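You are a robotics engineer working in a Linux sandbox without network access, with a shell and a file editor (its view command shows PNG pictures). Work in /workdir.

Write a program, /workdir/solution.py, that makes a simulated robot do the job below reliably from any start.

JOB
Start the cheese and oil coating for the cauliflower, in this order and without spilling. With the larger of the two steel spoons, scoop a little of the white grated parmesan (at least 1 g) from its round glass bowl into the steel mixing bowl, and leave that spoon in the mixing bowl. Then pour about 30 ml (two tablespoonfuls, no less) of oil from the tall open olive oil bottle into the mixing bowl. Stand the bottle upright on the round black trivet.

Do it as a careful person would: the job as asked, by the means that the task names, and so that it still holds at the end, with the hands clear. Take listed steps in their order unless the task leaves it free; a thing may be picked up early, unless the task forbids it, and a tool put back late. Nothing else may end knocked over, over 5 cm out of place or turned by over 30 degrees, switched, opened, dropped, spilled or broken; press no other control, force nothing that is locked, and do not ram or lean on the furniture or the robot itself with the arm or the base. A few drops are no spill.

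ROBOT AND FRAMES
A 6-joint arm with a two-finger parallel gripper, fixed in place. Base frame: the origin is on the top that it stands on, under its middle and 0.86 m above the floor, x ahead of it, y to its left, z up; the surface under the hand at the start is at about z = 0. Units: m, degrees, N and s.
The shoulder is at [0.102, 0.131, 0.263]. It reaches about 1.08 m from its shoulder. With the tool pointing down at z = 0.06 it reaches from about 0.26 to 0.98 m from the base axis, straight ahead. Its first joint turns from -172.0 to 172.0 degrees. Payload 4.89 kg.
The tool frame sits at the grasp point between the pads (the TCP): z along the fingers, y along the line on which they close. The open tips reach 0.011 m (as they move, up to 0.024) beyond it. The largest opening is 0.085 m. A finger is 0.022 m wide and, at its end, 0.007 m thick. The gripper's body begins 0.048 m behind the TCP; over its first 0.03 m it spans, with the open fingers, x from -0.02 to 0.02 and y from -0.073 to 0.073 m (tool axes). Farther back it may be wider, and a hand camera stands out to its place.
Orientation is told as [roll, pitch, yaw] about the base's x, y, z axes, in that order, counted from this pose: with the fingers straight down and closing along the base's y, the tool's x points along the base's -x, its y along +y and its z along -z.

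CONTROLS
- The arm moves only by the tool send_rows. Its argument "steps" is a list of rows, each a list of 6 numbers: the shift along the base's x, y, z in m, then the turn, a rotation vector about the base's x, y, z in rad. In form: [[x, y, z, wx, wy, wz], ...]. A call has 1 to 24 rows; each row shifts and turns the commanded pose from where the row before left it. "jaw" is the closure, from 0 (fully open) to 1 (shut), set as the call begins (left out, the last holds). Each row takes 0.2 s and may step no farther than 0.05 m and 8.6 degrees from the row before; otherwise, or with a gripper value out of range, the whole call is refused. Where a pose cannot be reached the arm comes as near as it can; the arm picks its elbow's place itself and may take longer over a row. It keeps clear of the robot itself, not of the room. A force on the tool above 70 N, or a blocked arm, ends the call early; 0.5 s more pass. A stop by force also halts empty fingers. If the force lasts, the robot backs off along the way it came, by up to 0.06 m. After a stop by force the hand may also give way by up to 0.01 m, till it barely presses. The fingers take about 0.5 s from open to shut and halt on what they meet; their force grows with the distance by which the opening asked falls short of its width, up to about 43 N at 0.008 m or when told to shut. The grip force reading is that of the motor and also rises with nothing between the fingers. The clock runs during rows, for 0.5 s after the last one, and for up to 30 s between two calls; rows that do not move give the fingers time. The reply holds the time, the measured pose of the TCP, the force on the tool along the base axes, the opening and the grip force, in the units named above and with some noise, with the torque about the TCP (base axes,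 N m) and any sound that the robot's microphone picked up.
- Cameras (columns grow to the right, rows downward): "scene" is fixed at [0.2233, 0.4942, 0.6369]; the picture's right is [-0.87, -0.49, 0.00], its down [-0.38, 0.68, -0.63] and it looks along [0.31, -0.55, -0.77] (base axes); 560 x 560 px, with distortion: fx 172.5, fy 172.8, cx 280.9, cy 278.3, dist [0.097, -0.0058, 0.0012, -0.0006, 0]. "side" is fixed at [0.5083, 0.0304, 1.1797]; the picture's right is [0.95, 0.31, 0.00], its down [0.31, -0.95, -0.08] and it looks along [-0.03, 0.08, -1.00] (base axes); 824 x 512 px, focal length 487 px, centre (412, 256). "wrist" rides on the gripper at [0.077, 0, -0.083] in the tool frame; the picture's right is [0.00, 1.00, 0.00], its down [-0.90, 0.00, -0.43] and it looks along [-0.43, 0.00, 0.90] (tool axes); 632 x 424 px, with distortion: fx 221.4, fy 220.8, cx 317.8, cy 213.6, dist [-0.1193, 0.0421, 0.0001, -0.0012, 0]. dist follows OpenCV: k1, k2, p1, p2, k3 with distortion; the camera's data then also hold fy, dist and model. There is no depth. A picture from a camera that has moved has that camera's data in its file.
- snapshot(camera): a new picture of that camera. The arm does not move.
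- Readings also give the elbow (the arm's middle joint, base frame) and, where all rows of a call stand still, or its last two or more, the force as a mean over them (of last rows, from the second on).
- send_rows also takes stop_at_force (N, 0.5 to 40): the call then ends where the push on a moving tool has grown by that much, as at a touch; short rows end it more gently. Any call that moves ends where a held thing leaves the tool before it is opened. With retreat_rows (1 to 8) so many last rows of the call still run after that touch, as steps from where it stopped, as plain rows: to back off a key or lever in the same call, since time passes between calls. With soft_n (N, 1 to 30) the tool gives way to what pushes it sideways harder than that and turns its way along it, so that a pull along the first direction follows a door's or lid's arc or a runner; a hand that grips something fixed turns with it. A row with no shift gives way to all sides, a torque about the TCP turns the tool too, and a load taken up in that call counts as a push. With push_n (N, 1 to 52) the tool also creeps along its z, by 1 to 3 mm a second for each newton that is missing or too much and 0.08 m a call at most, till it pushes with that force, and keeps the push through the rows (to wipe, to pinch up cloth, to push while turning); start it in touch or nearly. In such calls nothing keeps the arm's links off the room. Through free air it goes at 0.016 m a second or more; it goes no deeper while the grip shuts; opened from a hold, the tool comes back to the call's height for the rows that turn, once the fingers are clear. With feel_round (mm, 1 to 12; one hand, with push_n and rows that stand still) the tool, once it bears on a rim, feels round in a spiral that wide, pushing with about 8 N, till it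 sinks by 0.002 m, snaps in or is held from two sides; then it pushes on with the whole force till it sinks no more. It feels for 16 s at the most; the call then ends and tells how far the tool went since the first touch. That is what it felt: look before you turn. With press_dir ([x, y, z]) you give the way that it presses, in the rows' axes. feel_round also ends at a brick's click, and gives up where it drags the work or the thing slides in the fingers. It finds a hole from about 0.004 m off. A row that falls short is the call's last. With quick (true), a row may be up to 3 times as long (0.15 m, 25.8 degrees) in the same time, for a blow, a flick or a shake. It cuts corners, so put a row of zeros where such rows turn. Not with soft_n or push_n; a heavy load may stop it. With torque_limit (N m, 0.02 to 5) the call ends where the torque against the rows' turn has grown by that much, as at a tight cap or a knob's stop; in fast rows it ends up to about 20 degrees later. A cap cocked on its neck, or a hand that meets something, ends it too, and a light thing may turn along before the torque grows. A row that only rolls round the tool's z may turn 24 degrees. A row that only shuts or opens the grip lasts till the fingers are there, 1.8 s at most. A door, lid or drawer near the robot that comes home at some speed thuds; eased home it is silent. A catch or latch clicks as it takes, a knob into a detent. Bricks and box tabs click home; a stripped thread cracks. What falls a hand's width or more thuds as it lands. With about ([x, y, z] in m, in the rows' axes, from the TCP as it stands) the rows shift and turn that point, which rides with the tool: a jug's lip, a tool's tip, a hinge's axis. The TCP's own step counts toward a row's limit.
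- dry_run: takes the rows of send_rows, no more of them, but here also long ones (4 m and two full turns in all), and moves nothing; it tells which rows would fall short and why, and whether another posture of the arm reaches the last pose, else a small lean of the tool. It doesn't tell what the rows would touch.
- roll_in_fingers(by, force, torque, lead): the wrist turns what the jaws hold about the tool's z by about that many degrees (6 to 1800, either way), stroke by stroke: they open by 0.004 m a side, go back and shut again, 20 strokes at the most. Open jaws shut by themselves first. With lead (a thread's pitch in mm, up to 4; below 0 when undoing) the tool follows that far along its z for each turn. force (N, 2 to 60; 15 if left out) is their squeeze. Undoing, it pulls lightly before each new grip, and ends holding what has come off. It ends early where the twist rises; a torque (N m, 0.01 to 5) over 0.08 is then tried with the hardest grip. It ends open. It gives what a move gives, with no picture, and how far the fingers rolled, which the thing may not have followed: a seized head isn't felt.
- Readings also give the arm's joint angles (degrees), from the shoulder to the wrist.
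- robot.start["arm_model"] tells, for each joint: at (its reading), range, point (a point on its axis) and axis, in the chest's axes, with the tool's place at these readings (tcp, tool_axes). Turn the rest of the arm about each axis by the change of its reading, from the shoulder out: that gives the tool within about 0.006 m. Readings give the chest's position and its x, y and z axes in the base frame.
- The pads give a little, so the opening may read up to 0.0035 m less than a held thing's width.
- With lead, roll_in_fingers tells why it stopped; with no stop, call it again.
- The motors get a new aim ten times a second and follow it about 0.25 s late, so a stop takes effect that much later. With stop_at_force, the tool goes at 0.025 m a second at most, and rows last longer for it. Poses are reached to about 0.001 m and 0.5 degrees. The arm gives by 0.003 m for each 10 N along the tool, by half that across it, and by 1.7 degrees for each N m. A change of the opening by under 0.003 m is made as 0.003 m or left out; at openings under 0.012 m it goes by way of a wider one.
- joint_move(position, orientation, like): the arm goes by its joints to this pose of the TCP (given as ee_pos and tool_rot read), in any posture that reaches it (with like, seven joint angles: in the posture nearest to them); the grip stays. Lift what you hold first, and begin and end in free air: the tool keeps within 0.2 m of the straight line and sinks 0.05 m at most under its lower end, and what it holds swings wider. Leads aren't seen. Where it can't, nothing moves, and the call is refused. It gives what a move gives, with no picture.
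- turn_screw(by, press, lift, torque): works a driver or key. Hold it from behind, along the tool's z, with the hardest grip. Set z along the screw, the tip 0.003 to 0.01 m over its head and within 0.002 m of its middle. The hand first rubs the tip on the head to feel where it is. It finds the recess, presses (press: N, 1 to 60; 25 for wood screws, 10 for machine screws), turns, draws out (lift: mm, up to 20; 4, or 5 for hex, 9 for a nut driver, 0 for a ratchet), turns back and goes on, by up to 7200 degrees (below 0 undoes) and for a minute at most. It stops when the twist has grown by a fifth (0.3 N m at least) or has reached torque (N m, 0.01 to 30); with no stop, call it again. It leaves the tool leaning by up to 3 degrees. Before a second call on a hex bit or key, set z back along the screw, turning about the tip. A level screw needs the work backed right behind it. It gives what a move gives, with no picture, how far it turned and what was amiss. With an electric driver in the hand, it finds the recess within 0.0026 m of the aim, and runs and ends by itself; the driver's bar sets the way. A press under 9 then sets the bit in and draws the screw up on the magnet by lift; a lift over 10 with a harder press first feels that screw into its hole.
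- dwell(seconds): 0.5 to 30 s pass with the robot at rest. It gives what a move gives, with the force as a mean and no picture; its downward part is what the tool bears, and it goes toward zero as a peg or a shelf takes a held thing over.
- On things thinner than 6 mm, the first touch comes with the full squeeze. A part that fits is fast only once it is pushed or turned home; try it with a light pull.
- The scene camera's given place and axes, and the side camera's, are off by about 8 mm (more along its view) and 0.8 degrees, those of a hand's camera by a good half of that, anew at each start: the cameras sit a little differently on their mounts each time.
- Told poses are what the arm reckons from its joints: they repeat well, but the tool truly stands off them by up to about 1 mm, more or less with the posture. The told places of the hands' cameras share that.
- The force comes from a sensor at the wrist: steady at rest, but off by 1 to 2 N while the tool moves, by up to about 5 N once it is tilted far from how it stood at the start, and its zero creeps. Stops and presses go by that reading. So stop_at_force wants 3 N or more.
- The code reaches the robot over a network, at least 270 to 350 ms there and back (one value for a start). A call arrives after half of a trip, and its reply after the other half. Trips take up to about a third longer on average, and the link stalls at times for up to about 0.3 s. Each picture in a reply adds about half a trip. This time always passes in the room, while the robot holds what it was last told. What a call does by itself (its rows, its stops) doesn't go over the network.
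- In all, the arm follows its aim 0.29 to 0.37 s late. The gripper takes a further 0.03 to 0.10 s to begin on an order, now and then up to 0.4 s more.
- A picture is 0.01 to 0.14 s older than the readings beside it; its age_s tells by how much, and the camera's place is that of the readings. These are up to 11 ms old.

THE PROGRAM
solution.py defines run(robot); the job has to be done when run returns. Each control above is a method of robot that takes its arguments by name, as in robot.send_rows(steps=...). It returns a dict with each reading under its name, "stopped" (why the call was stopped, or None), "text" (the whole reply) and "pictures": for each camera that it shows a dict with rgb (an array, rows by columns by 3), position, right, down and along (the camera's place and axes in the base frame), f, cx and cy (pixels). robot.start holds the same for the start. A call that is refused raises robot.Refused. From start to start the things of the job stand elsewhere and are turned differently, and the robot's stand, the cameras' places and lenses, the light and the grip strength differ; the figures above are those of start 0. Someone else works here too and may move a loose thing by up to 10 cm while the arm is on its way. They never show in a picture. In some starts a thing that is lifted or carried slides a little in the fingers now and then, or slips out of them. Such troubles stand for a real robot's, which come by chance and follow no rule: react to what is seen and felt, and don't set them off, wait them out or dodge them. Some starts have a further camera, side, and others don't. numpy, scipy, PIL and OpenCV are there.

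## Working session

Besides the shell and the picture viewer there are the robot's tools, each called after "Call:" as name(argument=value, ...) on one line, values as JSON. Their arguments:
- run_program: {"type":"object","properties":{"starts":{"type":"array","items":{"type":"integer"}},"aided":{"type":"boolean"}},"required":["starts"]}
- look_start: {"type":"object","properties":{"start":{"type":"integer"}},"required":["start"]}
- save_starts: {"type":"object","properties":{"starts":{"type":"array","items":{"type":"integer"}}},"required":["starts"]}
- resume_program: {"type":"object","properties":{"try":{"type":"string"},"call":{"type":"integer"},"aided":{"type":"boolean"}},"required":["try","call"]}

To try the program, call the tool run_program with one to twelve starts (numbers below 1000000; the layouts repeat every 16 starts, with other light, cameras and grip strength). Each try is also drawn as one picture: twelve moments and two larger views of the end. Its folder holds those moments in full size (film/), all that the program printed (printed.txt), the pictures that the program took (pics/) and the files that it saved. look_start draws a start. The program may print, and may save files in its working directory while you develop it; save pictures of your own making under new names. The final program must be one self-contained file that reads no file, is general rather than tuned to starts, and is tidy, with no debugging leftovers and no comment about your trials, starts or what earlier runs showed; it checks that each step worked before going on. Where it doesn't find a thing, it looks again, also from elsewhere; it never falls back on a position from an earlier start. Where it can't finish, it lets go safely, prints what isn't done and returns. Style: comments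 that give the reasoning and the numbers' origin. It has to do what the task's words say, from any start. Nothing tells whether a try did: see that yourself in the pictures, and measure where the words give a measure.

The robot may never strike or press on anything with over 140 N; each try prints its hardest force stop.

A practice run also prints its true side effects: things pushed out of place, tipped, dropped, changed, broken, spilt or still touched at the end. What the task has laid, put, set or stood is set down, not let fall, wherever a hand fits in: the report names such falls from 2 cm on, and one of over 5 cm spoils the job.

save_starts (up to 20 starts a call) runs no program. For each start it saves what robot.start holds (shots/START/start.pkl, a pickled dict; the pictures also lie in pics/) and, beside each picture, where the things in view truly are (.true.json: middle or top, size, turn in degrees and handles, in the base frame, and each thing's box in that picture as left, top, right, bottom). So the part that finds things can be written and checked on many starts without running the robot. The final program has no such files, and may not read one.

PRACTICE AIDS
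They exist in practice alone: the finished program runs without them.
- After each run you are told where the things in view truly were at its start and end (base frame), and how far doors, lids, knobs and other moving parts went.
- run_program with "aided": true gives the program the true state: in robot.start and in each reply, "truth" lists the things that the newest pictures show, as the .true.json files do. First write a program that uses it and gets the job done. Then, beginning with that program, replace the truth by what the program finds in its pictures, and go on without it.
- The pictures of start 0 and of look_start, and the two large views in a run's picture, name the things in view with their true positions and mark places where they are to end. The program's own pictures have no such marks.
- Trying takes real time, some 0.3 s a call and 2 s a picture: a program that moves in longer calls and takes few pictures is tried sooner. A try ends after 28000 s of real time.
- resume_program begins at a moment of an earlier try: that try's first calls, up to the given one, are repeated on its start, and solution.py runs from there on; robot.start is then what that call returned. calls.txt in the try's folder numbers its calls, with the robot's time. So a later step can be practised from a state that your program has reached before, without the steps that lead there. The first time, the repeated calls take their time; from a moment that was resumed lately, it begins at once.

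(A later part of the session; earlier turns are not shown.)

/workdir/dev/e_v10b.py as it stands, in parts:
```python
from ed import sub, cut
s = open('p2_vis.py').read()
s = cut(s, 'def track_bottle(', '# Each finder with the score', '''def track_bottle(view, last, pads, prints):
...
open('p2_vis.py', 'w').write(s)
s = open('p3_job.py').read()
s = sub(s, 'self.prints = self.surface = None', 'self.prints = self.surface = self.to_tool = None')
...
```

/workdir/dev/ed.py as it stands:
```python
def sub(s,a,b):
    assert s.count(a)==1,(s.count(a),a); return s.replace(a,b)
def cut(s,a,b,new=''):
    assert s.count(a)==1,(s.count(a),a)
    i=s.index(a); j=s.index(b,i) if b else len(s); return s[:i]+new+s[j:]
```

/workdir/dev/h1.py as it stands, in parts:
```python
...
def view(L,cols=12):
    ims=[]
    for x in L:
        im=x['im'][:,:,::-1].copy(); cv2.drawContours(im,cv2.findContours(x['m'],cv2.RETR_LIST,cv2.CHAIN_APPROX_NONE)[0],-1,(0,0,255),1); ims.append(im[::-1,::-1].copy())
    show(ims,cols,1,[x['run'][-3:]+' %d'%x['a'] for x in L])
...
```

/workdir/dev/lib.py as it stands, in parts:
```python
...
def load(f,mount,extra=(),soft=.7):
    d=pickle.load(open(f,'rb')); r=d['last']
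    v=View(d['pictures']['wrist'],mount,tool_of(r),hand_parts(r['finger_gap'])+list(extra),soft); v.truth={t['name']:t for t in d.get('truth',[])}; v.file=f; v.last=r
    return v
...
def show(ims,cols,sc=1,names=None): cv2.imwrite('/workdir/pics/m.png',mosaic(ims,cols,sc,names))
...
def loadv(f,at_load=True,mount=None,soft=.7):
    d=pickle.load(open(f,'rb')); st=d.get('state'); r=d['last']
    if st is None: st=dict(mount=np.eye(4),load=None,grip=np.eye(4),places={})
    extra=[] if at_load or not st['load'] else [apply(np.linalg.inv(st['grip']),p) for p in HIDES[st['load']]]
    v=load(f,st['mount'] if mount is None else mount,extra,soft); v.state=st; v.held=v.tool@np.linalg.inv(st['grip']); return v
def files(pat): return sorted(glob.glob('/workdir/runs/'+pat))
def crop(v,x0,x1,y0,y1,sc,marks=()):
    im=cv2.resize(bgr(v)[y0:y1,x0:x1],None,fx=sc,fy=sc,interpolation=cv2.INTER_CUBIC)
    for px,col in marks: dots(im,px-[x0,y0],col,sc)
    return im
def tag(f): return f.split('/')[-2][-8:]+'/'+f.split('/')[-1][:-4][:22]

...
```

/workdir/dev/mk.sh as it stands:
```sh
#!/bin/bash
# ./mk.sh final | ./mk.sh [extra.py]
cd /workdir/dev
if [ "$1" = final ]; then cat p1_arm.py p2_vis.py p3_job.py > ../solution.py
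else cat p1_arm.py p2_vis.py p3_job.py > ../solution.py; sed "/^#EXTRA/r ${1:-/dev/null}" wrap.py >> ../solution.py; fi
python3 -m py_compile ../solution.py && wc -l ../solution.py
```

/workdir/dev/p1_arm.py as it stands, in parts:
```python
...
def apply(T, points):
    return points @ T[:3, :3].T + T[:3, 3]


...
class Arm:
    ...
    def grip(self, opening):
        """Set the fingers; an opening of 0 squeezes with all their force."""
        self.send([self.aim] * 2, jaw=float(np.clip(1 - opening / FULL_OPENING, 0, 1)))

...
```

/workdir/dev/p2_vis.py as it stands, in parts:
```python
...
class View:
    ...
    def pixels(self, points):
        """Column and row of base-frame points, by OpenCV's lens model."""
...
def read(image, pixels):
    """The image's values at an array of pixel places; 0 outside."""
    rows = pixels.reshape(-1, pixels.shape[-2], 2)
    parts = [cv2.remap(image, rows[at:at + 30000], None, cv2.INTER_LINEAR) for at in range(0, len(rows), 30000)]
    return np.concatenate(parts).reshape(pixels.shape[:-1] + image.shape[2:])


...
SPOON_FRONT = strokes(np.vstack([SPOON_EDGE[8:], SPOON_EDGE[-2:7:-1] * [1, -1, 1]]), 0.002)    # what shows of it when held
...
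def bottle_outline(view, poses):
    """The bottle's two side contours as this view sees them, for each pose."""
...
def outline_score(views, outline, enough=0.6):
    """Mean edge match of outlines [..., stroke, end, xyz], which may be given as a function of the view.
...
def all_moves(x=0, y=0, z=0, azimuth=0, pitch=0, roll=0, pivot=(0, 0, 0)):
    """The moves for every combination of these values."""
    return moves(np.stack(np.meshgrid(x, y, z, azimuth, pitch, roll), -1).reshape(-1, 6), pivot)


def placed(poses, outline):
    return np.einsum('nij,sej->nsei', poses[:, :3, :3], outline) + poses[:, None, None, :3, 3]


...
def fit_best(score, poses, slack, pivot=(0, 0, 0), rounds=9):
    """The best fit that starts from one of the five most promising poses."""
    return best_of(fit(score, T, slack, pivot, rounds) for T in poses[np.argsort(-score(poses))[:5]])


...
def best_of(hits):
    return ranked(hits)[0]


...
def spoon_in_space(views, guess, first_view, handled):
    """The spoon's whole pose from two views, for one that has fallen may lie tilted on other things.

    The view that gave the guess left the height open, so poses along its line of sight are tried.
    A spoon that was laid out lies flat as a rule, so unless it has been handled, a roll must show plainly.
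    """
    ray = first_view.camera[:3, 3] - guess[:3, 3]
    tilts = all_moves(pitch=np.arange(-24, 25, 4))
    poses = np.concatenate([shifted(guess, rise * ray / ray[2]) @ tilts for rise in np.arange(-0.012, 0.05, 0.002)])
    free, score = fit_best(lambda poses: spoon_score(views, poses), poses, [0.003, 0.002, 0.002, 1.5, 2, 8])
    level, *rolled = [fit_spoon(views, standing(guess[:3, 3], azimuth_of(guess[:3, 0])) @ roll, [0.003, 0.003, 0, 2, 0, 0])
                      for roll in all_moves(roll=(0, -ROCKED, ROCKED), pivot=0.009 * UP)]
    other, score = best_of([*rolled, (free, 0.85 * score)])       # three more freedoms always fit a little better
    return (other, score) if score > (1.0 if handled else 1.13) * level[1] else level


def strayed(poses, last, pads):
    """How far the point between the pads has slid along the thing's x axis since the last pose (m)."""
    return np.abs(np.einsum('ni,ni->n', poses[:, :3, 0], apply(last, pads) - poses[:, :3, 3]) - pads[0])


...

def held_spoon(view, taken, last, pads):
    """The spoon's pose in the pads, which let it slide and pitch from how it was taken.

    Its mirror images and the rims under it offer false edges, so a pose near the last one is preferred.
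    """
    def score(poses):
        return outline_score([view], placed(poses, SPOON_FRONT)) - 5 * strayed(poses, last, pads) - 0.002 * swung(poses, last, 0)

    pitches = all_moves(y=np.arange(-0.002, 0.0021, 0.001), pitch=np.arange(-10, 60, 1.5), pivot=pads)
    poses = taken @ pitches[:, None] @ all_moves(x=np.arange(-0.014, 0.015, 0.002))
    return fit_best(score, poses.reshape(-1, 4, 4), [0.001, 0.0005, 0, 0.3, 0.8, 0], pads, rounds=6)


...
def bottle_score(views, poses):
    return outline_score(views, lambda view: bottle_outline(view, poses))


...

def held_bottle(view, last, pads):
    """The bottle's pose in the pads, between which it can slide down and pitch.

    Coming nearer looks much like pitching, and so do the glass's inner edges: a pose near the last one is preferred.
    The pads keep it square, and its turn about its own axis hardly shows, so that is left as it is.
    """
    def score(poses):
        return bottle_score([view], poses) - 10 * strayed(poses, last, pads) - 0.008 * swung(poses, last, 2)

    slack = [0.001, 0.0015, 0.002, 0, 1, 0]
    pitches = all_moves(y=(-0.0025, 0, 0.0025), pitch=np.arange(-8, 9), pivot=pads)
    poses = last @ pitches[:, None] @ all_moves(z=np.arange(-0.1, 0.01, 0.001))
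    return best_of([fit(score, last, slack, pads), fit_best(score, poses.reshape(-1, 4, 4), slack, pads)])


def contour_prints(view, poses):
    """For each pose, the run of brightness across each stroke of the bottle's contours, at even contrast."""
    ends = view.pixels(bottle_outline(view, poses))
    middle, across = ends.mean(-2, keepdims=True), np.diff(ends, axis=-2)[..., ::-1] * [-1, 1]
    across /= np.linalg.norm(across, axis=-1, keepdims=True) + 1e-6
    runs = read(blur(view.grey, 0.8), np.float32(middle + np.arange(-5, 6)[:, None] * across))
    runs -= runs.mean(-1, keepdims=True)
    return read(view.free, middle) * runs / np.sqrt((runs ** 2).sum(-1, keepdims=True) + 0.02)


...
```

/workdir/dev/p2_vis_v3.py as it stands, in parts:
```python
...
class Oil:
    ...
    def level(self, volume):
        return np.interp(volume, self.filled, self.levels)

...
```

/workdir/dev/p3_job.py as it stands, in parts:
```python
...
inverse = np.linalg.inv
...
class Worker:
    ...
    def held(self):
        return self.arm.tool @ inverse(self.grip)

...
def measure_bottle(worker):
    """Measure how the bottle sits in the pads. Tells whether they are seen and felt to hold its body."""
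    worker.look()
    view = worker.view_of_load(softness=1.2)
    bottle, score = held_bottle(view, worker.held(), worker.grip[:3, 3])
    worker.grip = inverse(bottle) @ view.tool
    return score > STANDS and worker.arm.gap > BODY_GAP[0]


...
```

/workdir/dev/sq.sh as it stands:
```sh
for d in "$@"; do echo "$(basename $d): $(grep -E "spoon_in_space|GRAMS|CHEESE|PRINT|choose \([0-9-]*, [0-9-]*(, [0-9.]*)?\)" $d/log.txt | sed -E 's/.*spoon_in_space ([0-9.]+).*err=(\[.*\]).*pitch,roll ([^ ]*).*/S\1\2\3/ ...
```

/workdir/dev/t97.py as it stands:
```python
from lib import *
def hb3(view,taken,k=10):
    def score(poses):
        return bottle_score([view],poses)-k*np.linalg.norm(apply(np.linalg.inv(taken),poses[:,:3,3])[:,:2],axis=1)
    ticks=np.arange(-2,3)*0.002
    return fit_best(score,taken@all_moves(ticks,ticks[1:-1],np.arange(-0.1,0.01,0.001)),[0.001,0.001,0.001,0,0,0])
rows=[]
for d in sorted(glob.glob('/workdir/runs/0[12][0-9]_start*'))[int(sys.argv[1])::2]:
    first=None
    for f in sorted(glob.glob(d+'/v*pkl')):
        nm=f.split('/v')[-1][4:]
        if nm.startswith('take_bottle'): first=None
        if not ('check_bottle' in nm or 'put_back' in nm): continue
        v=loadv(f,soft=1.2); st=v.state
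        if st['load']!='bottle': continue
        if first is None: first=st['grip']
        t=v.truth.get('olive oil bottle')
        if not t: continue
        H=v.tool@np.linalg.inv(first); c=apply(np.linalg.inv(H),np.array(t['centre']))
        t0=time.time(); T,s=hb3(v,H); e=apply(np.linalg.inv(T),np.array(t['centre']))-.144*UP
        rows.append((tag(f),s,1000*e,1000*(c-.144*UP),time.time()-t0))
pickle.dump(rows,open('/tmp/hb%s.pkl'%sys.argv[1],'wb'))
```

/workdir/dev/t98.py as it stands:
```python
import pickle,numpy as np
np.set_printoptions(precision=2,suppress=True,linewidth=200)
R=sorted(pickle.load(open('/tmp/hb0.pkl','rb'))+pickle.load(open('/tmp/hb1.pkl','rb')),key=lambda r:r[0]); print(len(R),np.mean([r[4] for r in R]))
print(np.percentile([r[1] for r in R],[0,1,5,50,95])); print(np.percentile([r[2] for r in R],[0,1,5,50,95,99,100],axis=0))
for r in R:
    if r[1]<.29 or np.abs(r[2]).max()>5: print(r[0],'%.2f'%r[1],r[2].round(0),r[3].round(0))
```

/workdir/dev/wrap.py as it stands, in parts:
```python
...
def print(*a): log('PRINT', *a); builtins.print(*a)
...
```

```bash
cd /workdir/dev; cat > t99.py <<'EOF'
from lib import *
v=loadv(files('026_start325/v109*')[0],soft=1.2); first=loadv(files('026_start325/v*check_bottle-take*')[0]).state['grip']
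print([tag(f) for f in files('026_start325/v*check_bottle*')])
H=v.tool@np.linalg.inv(first); ims=[]
for z in np.arange(-0.02,0.003,0.002):
    T,s=fit_best(lambda P:bottle_score([v],P),H@all_moves(np.arange(-4,5)*.001,np.arange(-4,5)*.0005,z),[.0005,.0005,0,0,0,0]); print('%.0f %.2f'%(1000*z,s),(np.linalg.inv(H)@T)[:3,3]*1000)
    if round(1000*z) in (-16,-6): ims.append(crop(v,110,520,0,424,1.6,[(v.pixels(bottle_outline(v,T[None])),(0,0,255))]))
show(ims,2)
EOF
python3 t99.py
```

```text
['start325/v097_check_bottle-take', 'start325/v099_check_bottle-take', 'start325/v109_check_bottle-firs']
-20 0.27 [  4.0851  -0.2426 -20.    ]
-18 0.34 [  3.6448  -1.0891 -18.    ]
-16 0.33 [  3.1211  -1.9104 -16.    ]
-14 0.33 [  2.4928  -2.0307 -14.    ]
-12 0.36 [  2.5552  -2.0198 -12.    ]
-10 0.38 [  3.0999  -1.9237 -10.    ]
-8 0.35 [ 5.665  -0.4968 -8.    ]
-6 0.35 [ 3.8988 -2.6344 -6.    ]
-4 0.28 [ 4.2813 -2.6813 -4.    ]
-2 0.24 [ 3.2039 -1.4254 -2.    ]
-0 0.19 [ 5.3075 -0.4133  0.    ]
2 0.16 [ 3.0254 -1.8677  2.    ]
```

View /workdir/pics/m.png

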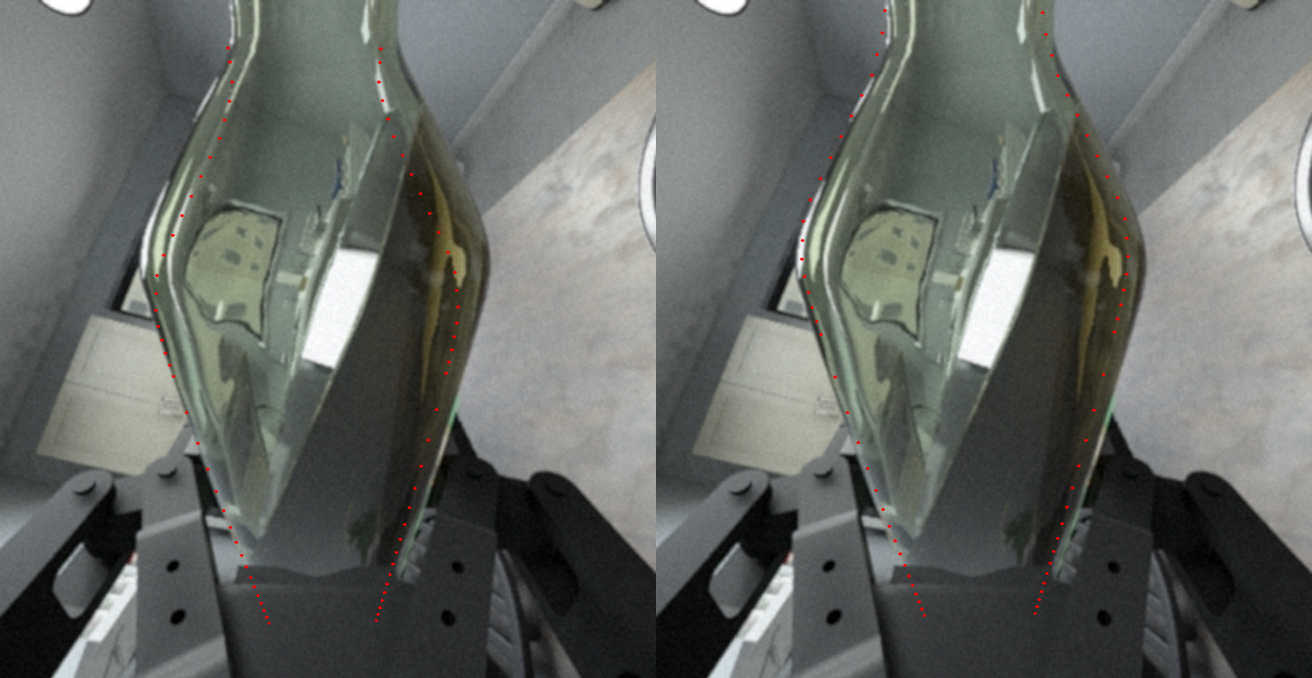

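```bash
cd /workdir/dev; python3 - <<'EOF'
s=open('t97.py').read()
a=s.index('def hb3'); b=s.index('rows=[]')
s=s[:a]+'''def hb3(view,taken,k=10):
    def score(poses):
        outline=bottle_outline(view,poses)
        side=np.repeat([1,-1],outline.shape[1]//2)[:,None,None]*taken[:3,1]
        halo=np.mean([np.maximum(outline_score([view],outline[:,h]+by*side[h]),0) for by in (0.0015,0.003) for h in (slice(0,outline.shape[1]//2),slice(outline.shape[1]//2,None))],0)
        return outline_score([view],outline)-W*halo-k*np.linalg.norm(apply(np.linalg.inv(taken),poses[:,:3,3])[:,:2],axis=1)
    ticks=np.arange(-2,3)*0.002
    return fit_best(score,taken@all_moves(ticks,ticks[1:-1],np.arange(-0.1,0.01,0.001)),[0.001,0.001,0.001,0,0,0])
W=float(sys.argv[2])
'''+s[b:]
open('t97b.py','w').write(s)
EOF
python3 - <<'EOF'
import sys; sys.path.insert(0,'/workdir/dev')
from lib import *
v=loadv(files('026_start325/v109*')[0],soft=1.2); o=bottle_outline(v,v.held[None]); print(apply(np.linalg.inv(v.held),o[0,[0,-1],0]))
EOF
export OMP_NUM_THREADS=1; (timeout 560 python3 t97b.py 0 0.7 & timeout 560 python3 t97b.py 1 0.7; wait); python3 t98.py
```

```text
[[-0.0243  0.0281  0.004 ]
 [-0.0012 -0.0133  0.276 ]]
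393 0.7649362657513024
[0.29 0.33 0.36 0.42 0.53]
[[-2.81 -3.54 -2.27]
 [-1.65 -1.82 -1.66]
 [-0.8  -0.36 -1.12]
 [ 0.79  1.02  0.25]
 [ 2.01  2.68  1.73]
 [ 2.4   3.22  2.53]
 [ 2.71  4.51  3.7 ]]
start278/v131_check_bottle-pour 0.29 [-3. -2.  1.] [-1.  0.  1.]
```

```bash
cd /workdir/dev; cat > e_v10c.py <<'EOF'
from ed import sub, cut
s = open('p2_vis.py').read()
s = cut(s, 'def held_bottle(', 'def contour_prints', '''def held_bottle(view, taken):
    """The bottle's pose in the pads, which keep it from turning but let it slide down from how it was taken.

    Highlights and inner edges of the glass run like its contours, but nothing does so just outside of those.
    """
    def score(poses):
        outline = bottle_outline(view, poses)
        outside = [outline_score([view], contour + side * by * taken[:3, 1])
                   for contour, side in zip(np.split(outline, 2, axis=1), (1, -1)) for by in (0.0015, 0.003)]
        astray = np.linalg.norm((poses[:, :3, 3] - taken[:3, 3]) @ taken[:3, :2], axis=1)
        return outline_score([view], outline) - 0.7 * np.maximum(outside, 0).mean(0) - 10 * astray

    slides = all_moves(x=np.arange(-4, 5, 2) / 1000, y=(-0.002, 0, 0.002), z=np.arange(-100, 10) / 1000)
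    bottle = fit_best(score, taken @ slides, [0.001, 0.001, 0.001, 0, 0, 0])[0]
    return bottle, bottle_score([view], bottle[None])[0]


''')
s = cut(s, 'def strayed(', 'def held_spoon(')
s = sub(s, '''        return outline_score([view], placed(poses, SPOON_FRONT)) - 5 * strayed(poses, last, pads) - 0.002 * swung(poses, last, 0)
''', '''        slid = np.einsum('ni,ni->n', poses[:, :3, 0], apply(last, pads) - poses[:, :3, 3]) - pads[0]
        swung = np.degrees(np.arccos(np.clip(poses[:, :3, 0] @ last[:3, 0], -1, 1)))
        return outline_score([view], placed(poses, SPOON_FRONT)) - 5 * np.abs(slid) - 0.002 * swung
''')
open('p2_vis.py', 'w').write(s)
s = open('p3_job.py').read()
s = sub(s, 'held_bottle(view, worker.held(), worker.grip[:3, 3])', 'held_bottle(view, view.tool @ inverse(worker.first_grip))')
open('p3_job.py', 'w').write(s)
EOF
PYTHONPATH=. python3 e_v10c.py; grep -h "spoon_in_space" ../runs/02[4-7]_start*/log.txt | awk '{ if ($2>0.22) print }' | grep -v "pitch,roll -\?0,-\?0/0 " | sed 's/cpu.*//; s/ *spoon_in_space//' | sort -k1 | cut -c1-110
```

```text
 0.23 [ 0.371 -0.479 -0.005] err=[-5  5 -5] yaw -50/-54.0 pitch,roll 2,-1/0 
 0.24 [ 0.528 -0.101 -0.009] err=[ -3  -2 -10] yaw 126/126.0 pitch,roll 6,-0/177 
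 0.25 [ 0.262 -0.231 -0.004] err=[-2 -2 -6] yaw 52/49.0 pitch,roll 11,-5/177 
 0.26 [ 0.546 -0.134 -0.009] err=[ -1  -5 -11] yaw 120/124.0 pitch,roll 8,4/177 
 0.27 [ 0.549 -0.131 -0.009] err=[ -3   1 -10] yaw 120/124.0 pitch,roll 4,-8/177 
 0.27 [ 0.561 -0.154 -0.008] err=[-3 -1 -9] yaw 122/124.0 pitch,roll 3,1/177 
 0.27 [ 0.584 -0.061 -0.001] err=[-5  5 -2] yaw 130/131.0 pitch,roll 2,-28/0 
 0.28 [ 0.631 -0.066 -0.002] err=[ 1  1 -2] yaw -167/-167.0 pitch,roll 0,-1/0 
 0.28 [ 0.647 -0.49   0.   ] err=[-1  1  0] yaw -64/-64.0 pitch,roll 0,0/4 
 0.29 [ 0.631 -0.063 -0.005] err=[ 0  4 -5] yaw -169/-167.0 pitch,roll 3,-2/4 
 0.30 [ 0.877 -0.072  0.001] err=[0 0 0] yaw 33/33.0 pitch,roll -0,15/17 
 0.31 [ 0.448 -0.525  0.   ] err=[-1 -1  0] yaw -12/-11.0 pitch,roll -0,15/17 
 0.31 [ 0.539 -0.599 -0.   ] err=[ 0  0 -1] yaw -25/-25.0 pitch,roll 0,15/17 
 0.31 [ 0.546 -0.124  0.   ] err=[-1  1  0] yaw 124/124.0 pitch,roll -0,15/17 
 0.31 [ 0.702 -0.622 -0.001] err=[-2  0 -2] yaw 115/116.0 pitch,roll 0,16/17 
 0.32 [ 0.532 -0.628 -0.001] err=[-1 -1 -1] yaw -20/-20.0 pitch,roll 0,-14/14 
 0.32 [ 0.814 -0.013 -0.002] err=[-3  2 -3] yaw -97/-98.0 pitch,roll -1,-17/14 
 0.32 [ 0.884 -0.062  0.   ] err=[ 0 -1  0] yaw 47/45.0 pitch,roll -0,15/0 
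 0.33 [ 0.627 -0.065 -0.003] err=[-3  1 -3] yaw -167/-167.0 pitch,roll -0,-3/0 
 0.34 [ 0.642 -0.518  0.001] err=[-1  1  0] yaw -134/-134.0 pitch,roll -0,15/17 
 0.34 [ 0.732 -0.64  -0.001] err=[-2  0 -1] yaw -96/-96.0 pitch,roll -1,-15/14 
 0.34 [ 0.758 -0.571  0.   ] err=[-1  1  0] yaw 130/135.0 pitch,roll 0,0/17 
 0.35 [ 0.461 -0.533  0.   ] err=[-2 -2  0] yaw -51/-51.0 pitch,roll -0,15/17 
 0.36 [0.474 0.191 0.   ] err=[0 2 0] yaw -165/-165.0 pitch,roll 0,0/4 
 0.37 [ 0.595 -0.005  0.001] err=[0 0 0] yaw -119/-119.0 pitch,roll -0,-15/0 
 0.39 [ 0.594 -0.005  0.001] err=[-1  0  0] yaw -118/-118.0 pitch,roll -1,15/17 
 0.40 [ 0.424 -0.464  0.   ] err=[ 0 -1  0] yaw 38/38.0 pitch,roll -0,15/17 
 0.40 [ 0.673 -0.065  0.   ] err=[-1 -1  0] yaw -90/-90.0 pitch,roll -0,15/17 
 0.41 [ 0.906 -0.064  0.   ] err=[0 1 0] yaw -123/-122.0 pitch,roll 0,0/4 
 0.45 [0.647 0.049 0.001] err=[-1 -2  0] yaw -15/-16.0 pitch,roll 0,-15/14 
```

```bash
cd /workdir/dev; cat > e_v10d.py <<'EOF'
from ed import sub, cut
s = open('p2_vis.py').read()
s = sub(s, '''    other, score = best_of([*rolled, (free, 0.85 * score)])       # three more freedoms always fit a little better
''', '''    # Three more freedoms always fit a little better, and only a spoon that is propped up has them.
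    other, score = best_of([*rolled, (free, 0.85 * score if free[2, 3] > 0.003 else 0)])
''')
open('p2_vis.py', 'w').write(s)
EOF
PYTHONPATH=. python3 e_v10d.py; grep -h "spoon_in_space" ../runs/02[4-7]_start*/log.txt | awk '{print $2}' | sort -n | tr '\n' ' '; echo; grep -h "spoon_in_space" ../runs/02[4-7]_start*/log.txt | awk '{ if ($2<=0.26) print }' | sed 's/cpu.*//; s/ *spoon_in_space//' | sort | tail -22 | cut -c1-100; ls t8[0-5].py; sed -n 1,30p t85.py
```

```text
0.03 0.07 0.08 0.10 0.11 0.12 0.13 0.13 0.16 0.16 0.17 0.23 0.24 0.25 0.26 0.26 0.27 0.27 0.27 0.27 0.27 0.28 0.28 0.29 0.29 0.29 0.30 0.31 0.31 0.31 0.31 0.31 0.31 0.31 0.31 0.32 0.32 0.32 0.32 0.32 0.32 0.32 0.32 0.33 0.33 0.33 0.33 0.33 0.33 0.33 0.34 0.34 0.34 0.34 0.35 0.35 0.35 0.35 0.36 0.36 0.36 0.36 0.37 0.37 0.38 0.38 0.39 0.39 0.39 0.40 0.40 0.40 0.41 0.41 0.41 0.42 0.42 0.42 0.42 0.45 0.45 
 0.03 [ 0.987 -0.115  0.037] err=[ 75 -47  37] yaw 136/-124.0 pitch,roll 21,-10/0 
 0.07 [ 0.88   0.261 -0.007] err=[229 207  -8] yaw 57/-16.0 pitch,roll -15,-9/14 
 0.08 [ 0.867 -0.173  0.   ] err=[ -41 -106    0] yaw 83/-124.0 pitch,roll 0,0/0 
 0.10 [ 0.761 -0.277  0.048] err=[219 348  47] yaw -163/-9.0 pitch,roll -10,-14/0 
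 0.11 [0.574 0.248 0.018] err=[-74 196  18] yaw 67/-16.0 pitch,roll 9,3/14 
 0.12 [ 0.96   0.12  -0.003] err=[372 189  -4] yaw -94/131.0 pitch,roll -0,23/0 
 0.13 [ 0.274 -0.136  0.002] err=[-87 385   2] yaw -15/-136.0 pitch,roll -20,3/0 
 0.13 [ 0.637 -0.291  0.03 ] err=[ 97 339  28] yaw 154/-9.0 pitch,roll -14,32/0 
 0.16 [ 0.634 -0.271  0.015] err=[ 94 358  14] yaw -58/-9.0 pitch,roll -1,-27/0 
 0.16 [0.681 0.236 0.003] err=[ 95 304   3] yaw -178/131.0 pitch,roll 8,-3/0 
 0.17 [ 0.675 -0.394 -0.005] err=[131 233  -5] yaw 105/-9.0 pitch,roll 10,2/0 
 0.23 [ 0.371 -0.479 -0.005] err=[-5  5 -5] yaw -50/-54.0 pitch,roll 2,-1/0 
 0.24 [ 0.528 -0.101 -0.009] err=[ -3  -2 -10] yaw 126/126.0 pitch,roll 6,-0/177 
 0.25 [ 0.262 -0.231 -0.004] err=[-2 -2 -6] yaw 52/49.0 pitch,roll 11,-5/177 
 0.26 [ 0.376 -0.486  0.   ] err=[ 0 -2  0] yaw -54/-54.0 pitch,roll 0,0/0 
 0.26 [ 0.546 -0.134 -0.009] err=[ -1  -5 -11] yaw 120/124.0 pitch,roll 8,4/177 
t80.py
t81.py
t82.py
t83.py
t84.py
t85.py
from lib import *
LAY=pickle.load(open('layouts.pkl','rb'))
for d in files('02[346]_start*'):
    s=int(d.split('start')[-1]); tr=np.array(LAY[(s-100)%16]['cauliflower']['centre'])[:2]
    fs=[f for f in sorted(glob.glob(d+'/v*locate-bring*.pkl'))]
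    if not fs: continue
    v=loadv(fs[0],at_load=False); ov=[loadv(f,mount=v.state['mount']) for f in sorted(glob.glob(d+'/v*_survey*.pkl'))]
    p=flat(v.state['places']['parmesan'][:3,3]); out=[]
    for vs in (ov,[v],ov+[v]):
        T,sc=find_cauliflower(vs,p,.3); out.append('%.2f:%3d%+4d'%(sc,1000*np.linalg.norm(T[:2,3]-tr),1000*(np.linalg.norm(T[:2,3]-p[:2])-np.linalg.norm(tr-p[:2]))))
    print(s,*out,end=' | ' if s%2==0 else '\n')
```

```bash
cd /workdir/dev; cat > e_v10e.py <<'EOF'
from ed import sub, cut
s = open('p2_vis.py').read()
s = sub(s, '''    other, score = best_of([*rolled, (free, 0.85 * score if free[2, 3] > 0.003 else 0)])
    return (other, score) if score > (1.0 if handled else 1.13) * level[1] else level
''', '''    other, rival = best_of([*rolled, (free, 0.85 * score if free[2, 3] > 0.003 else 0)])
    return other if rival > (1.0 if handled else 1.13) * level[1] else level[0], max(level[1], rival, 0.85 * score)
''')
open('p2_vis.py', 'w').write(s)
EOF
PYTHONPATH=. python3 e_v10e.py
cat > t100.py <<'EOF'
import pickle,numpy as np
R={**pickle.load(open('/tmp/tr0.pkl','rb')),**pickle.load(open('/tmp/tr1.pkl','rb'))}
sp=[]
for k,rows in sorted(R.items()):
    if int(k[:3])<22: continue
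    first={};last={}
    for r in rows:
        if r[2]==1: first[r[1]]=r[5]
        else: last[r[1]]=r[5]
    d=[first[i]-last[i] for i in last]
    if d: print(k[-3:],np.round(d).astype(int),end=' | '); sp.append(np.nanstd(d,ddof=1))
print(np.nanmean(sp))
EOF
python3 t100.py 2>/dev/null; ./mk.sh
```

```text
280 [35 35 36] | 281 [26 36 36 34] | 282 [35 36 36 13] | 283 [38 37 35] | 284 [36 29 32] | 285 [34 33 33] | 286 [39 39 38] | 287 [39 38 18  4] | 288 [36 36 36] | 289 [35 34 35] | 290 [34 33 35] | 291 [34 26 33] | 292 [38 37 38] | 293 [23 38 36 37] | 296 [35 36 35] | 297 [34 34 34] | 299 [36 35 37] | 300 [33 36 35] | 302 [12 13 35 35  5] | 303 [37 38 37] | 325 [0] | 326 [36 36 37] | 328 [20 21 19] | 329 [37 38 38] | 330 [34 34 34] | 331 [37 37 37] | 332 [37 36 36] | 333 [38 37 35] | 334 [33 32 32] | 335 [34 34 35] | 336 [37 37 38] | 337 [35 35 35] | 338 [30 30 29] | 339 [35 35 35] | 340 [34 33 34] | 341 [35 34 34] | 342 [36 37 35] | 343 [35 34 34] | 344 [38 38 37] | 345 [ 0 31 35 20 34] | 346 [34 35 35] | 347 [29 29 29 29] | 2.328315427283379
1909 ../solution.py
```

```bash
cd /workdir/dev; python3 - <<'EOF'
import pickle,numpy as np
np.set_printoptions(precision=1,suppress=True,linewidth=200)
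R={**pickle.load(open('/tmp/tr0.pkl','rb')),**pickle.load(open('/tmp/tr1.pkl','rb'))}
for k in ('027_start347','027_start345','022_start284','023_start291'):
    if k not in R: k=[x for x in R if x[-3:]==k[-3:]][0]
    print(k,[(r[0],r[1],round(r[3],2),round(r[5])) for r in R[k]])
EOF
grep -E "track_b|VOLUME|PORTION" ../runs/027_start347/log.txt | sed 's/cpu.*//' | awk '{ if ($1=="track_bottle") printf "%s ", $2; else print }' | cut -c1-100
```

```text
027_start347 [(114, 0, 1, 427), (116, 1, 1, 426), (118, 2, 1, 428), (120, 2, np.float32(1.0), 428), (122, 3, 1, 426), (124, 4, 1, 428), (128, 1, np.float32(1.0), 410), (130, 2, np.float32(1.0), 412), (132, 4, np.float32(0.99), 412), (136, 1, np.float32(0.99), 397), (138, 2, np.float32(0.99), 398), (140, 4, np.float32(0.99), 399), (142, 2, np.float32(1.0), 399), (144, 3, np.float32(0.99), 397), (146, 4, np.float32(0.99), 399), (148, 2, np.float32(1.0), 398), (150, 3, np.float32(0.99), 397), (152, 4, np.float32(0.98), 399)]
027_start345 [(110, 0, 1, 423), (112, 1, 1, 423), (114, 2, 1, 422), (116, 1, np.float32(1.0), 423), (118, 3, 1, 426), (120, 4, 1, 424), (124, 5, 1, 407), (126, 2, np.float32(1.0), 408), (128, 4, np.float32(1.0), 407), (132, 5, np.float32(1.0), 390), (134, 2, np.float32(1.0), 392), (136, 4, np.float32(1.0), 392), (140, 5, np.float32(0.99), 386), (142, 3, np.float32(0.99), 392), (144, 4, np.float32(0.99), 389)]
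022_start284 [(57, 0, 1, 337), (59, 1, 1, 336), (61, 2, 1, 335), (63, 3, 1, 337), (65, 4, 1, 334), (67, 5, 1, 336), (71, 3, np.float32(0.97), 319), (73, 4, np.float32(0.97), 317), (75, 5, np.float32(0.99), 314), (79, 3, np.float32(0.94), 306), (81, 4, np.float32(0.99), 305), (83, 5, np.float32(0.96), 304), (87, 3, np.float32(0.96), 301), (89, 6, 1, 299), (91, 7, 1, 299)]
022_start291 [(57, 0, 1, 315), (59, 1, 1, 312), (61, 2, 1, 311), (63, 3, 1, 313), (65, 4, 1, 312), (67, 5, 1, 310), (71, 3, np.float32(1.0), 288), (73, 4, np.float32(0.99), 286), (75, 5, np.float32(1.0), 287), (79, 3, np.float32(0.99), 279), (81, 6, 1, 275), (83, 5, np.float32(1.0), 278)]
    VOLUME 426.8 tilt 72.06 grip [ -3.3  -0.2 120.4]
    VOLUME 425.8 tilt 72.96 grip [ -3.3  -0.2 120.4]
    VOLUME 427.7 tilt 73.76 grip [ -3.3  -0.2 120.4]
    VOLUME 425.7 tilt 73.55 grip [ -3.3  -0.2 120.4]
    VOLUME 426.1 tilt 74.45 grip [ -3.3  -0.2 120.4]
    VOLUME 427.6 tilt 75.34 grip [ -3.3  -0.2 120.4]
0.99     VOLUME 410.3 tilt 73.22 grip [ -3.7  -0.1 120.7]
1.00     VOLUME 410.9 tilt 74.03 grip [ -3.5   0.  120.7]
0.74     VOLUME 405.4 tilt 75.16 grip [ -6.1   0.8 125.1]
    PORTION measured 15.4 expected 20.0 poured 15.4 clinging 55.5
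0.68     VOLUME 404.8 tilt 73.25 grip [ -3.5  -0.  124.5]
1.00     VOLUME 396.8 tilt 74.06 grip [ -3.4   0.  120.5]
1.00     VOLUME 398.5 tilt 74.96 grip [ -3.7  -0.5 120.5]
0.99     VOLUME 397.0 tilt 73.45 grip [ -3.7  -0.2 120.5]
0.99     VOLUME 397.8 tilt 74.24 grip [ -3.   -0.1 120.3]
0.74     VOLUME 391.1 tilt 75.05 grip [ -6.1   0.6 124.8]
0.71     VOLUME 390.0 tilt 73.47 grip [ -5.3   1.2 124.7]
0.75     VOLUME 389.4 tilt 74.37 grip [ -6.8   1.8 124.9]
0.89     VOLUME 382.8 tilt 75.27 grip [ -6.    1.4 121. ]
    PORTION measured 21.4 expected 16.2 poured 36.8 clinging 49.2
```

```bash
cd /workdir/dev; cat x5.py
```

```text
add_cheese = lambda w: None
_pour = pour
def pour(w, oil):
    SIZES['real'] = SIZES['mixing bowl']; w.places['real'] = w.places['mixing bowl']; w.places['mixing bowl'] = w.places['trivet']
    w.still_there = lambda n: True
    global come_to_pour
    def come_to_pour(w):
        way = plan_pour(w); w.travel(tilting(w, way, [0])[0]); return way
    try: _pour(w, oil)
    finally:
        w.places['mixing bowl'] = w.places.pop('real'); print('measured', round(oil.poured, 1))
    raise Trouble('done')
```

```bash
cd /workdir/dev; ./mk.sh x5.py
```

```text
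1921 ../solution.py
```

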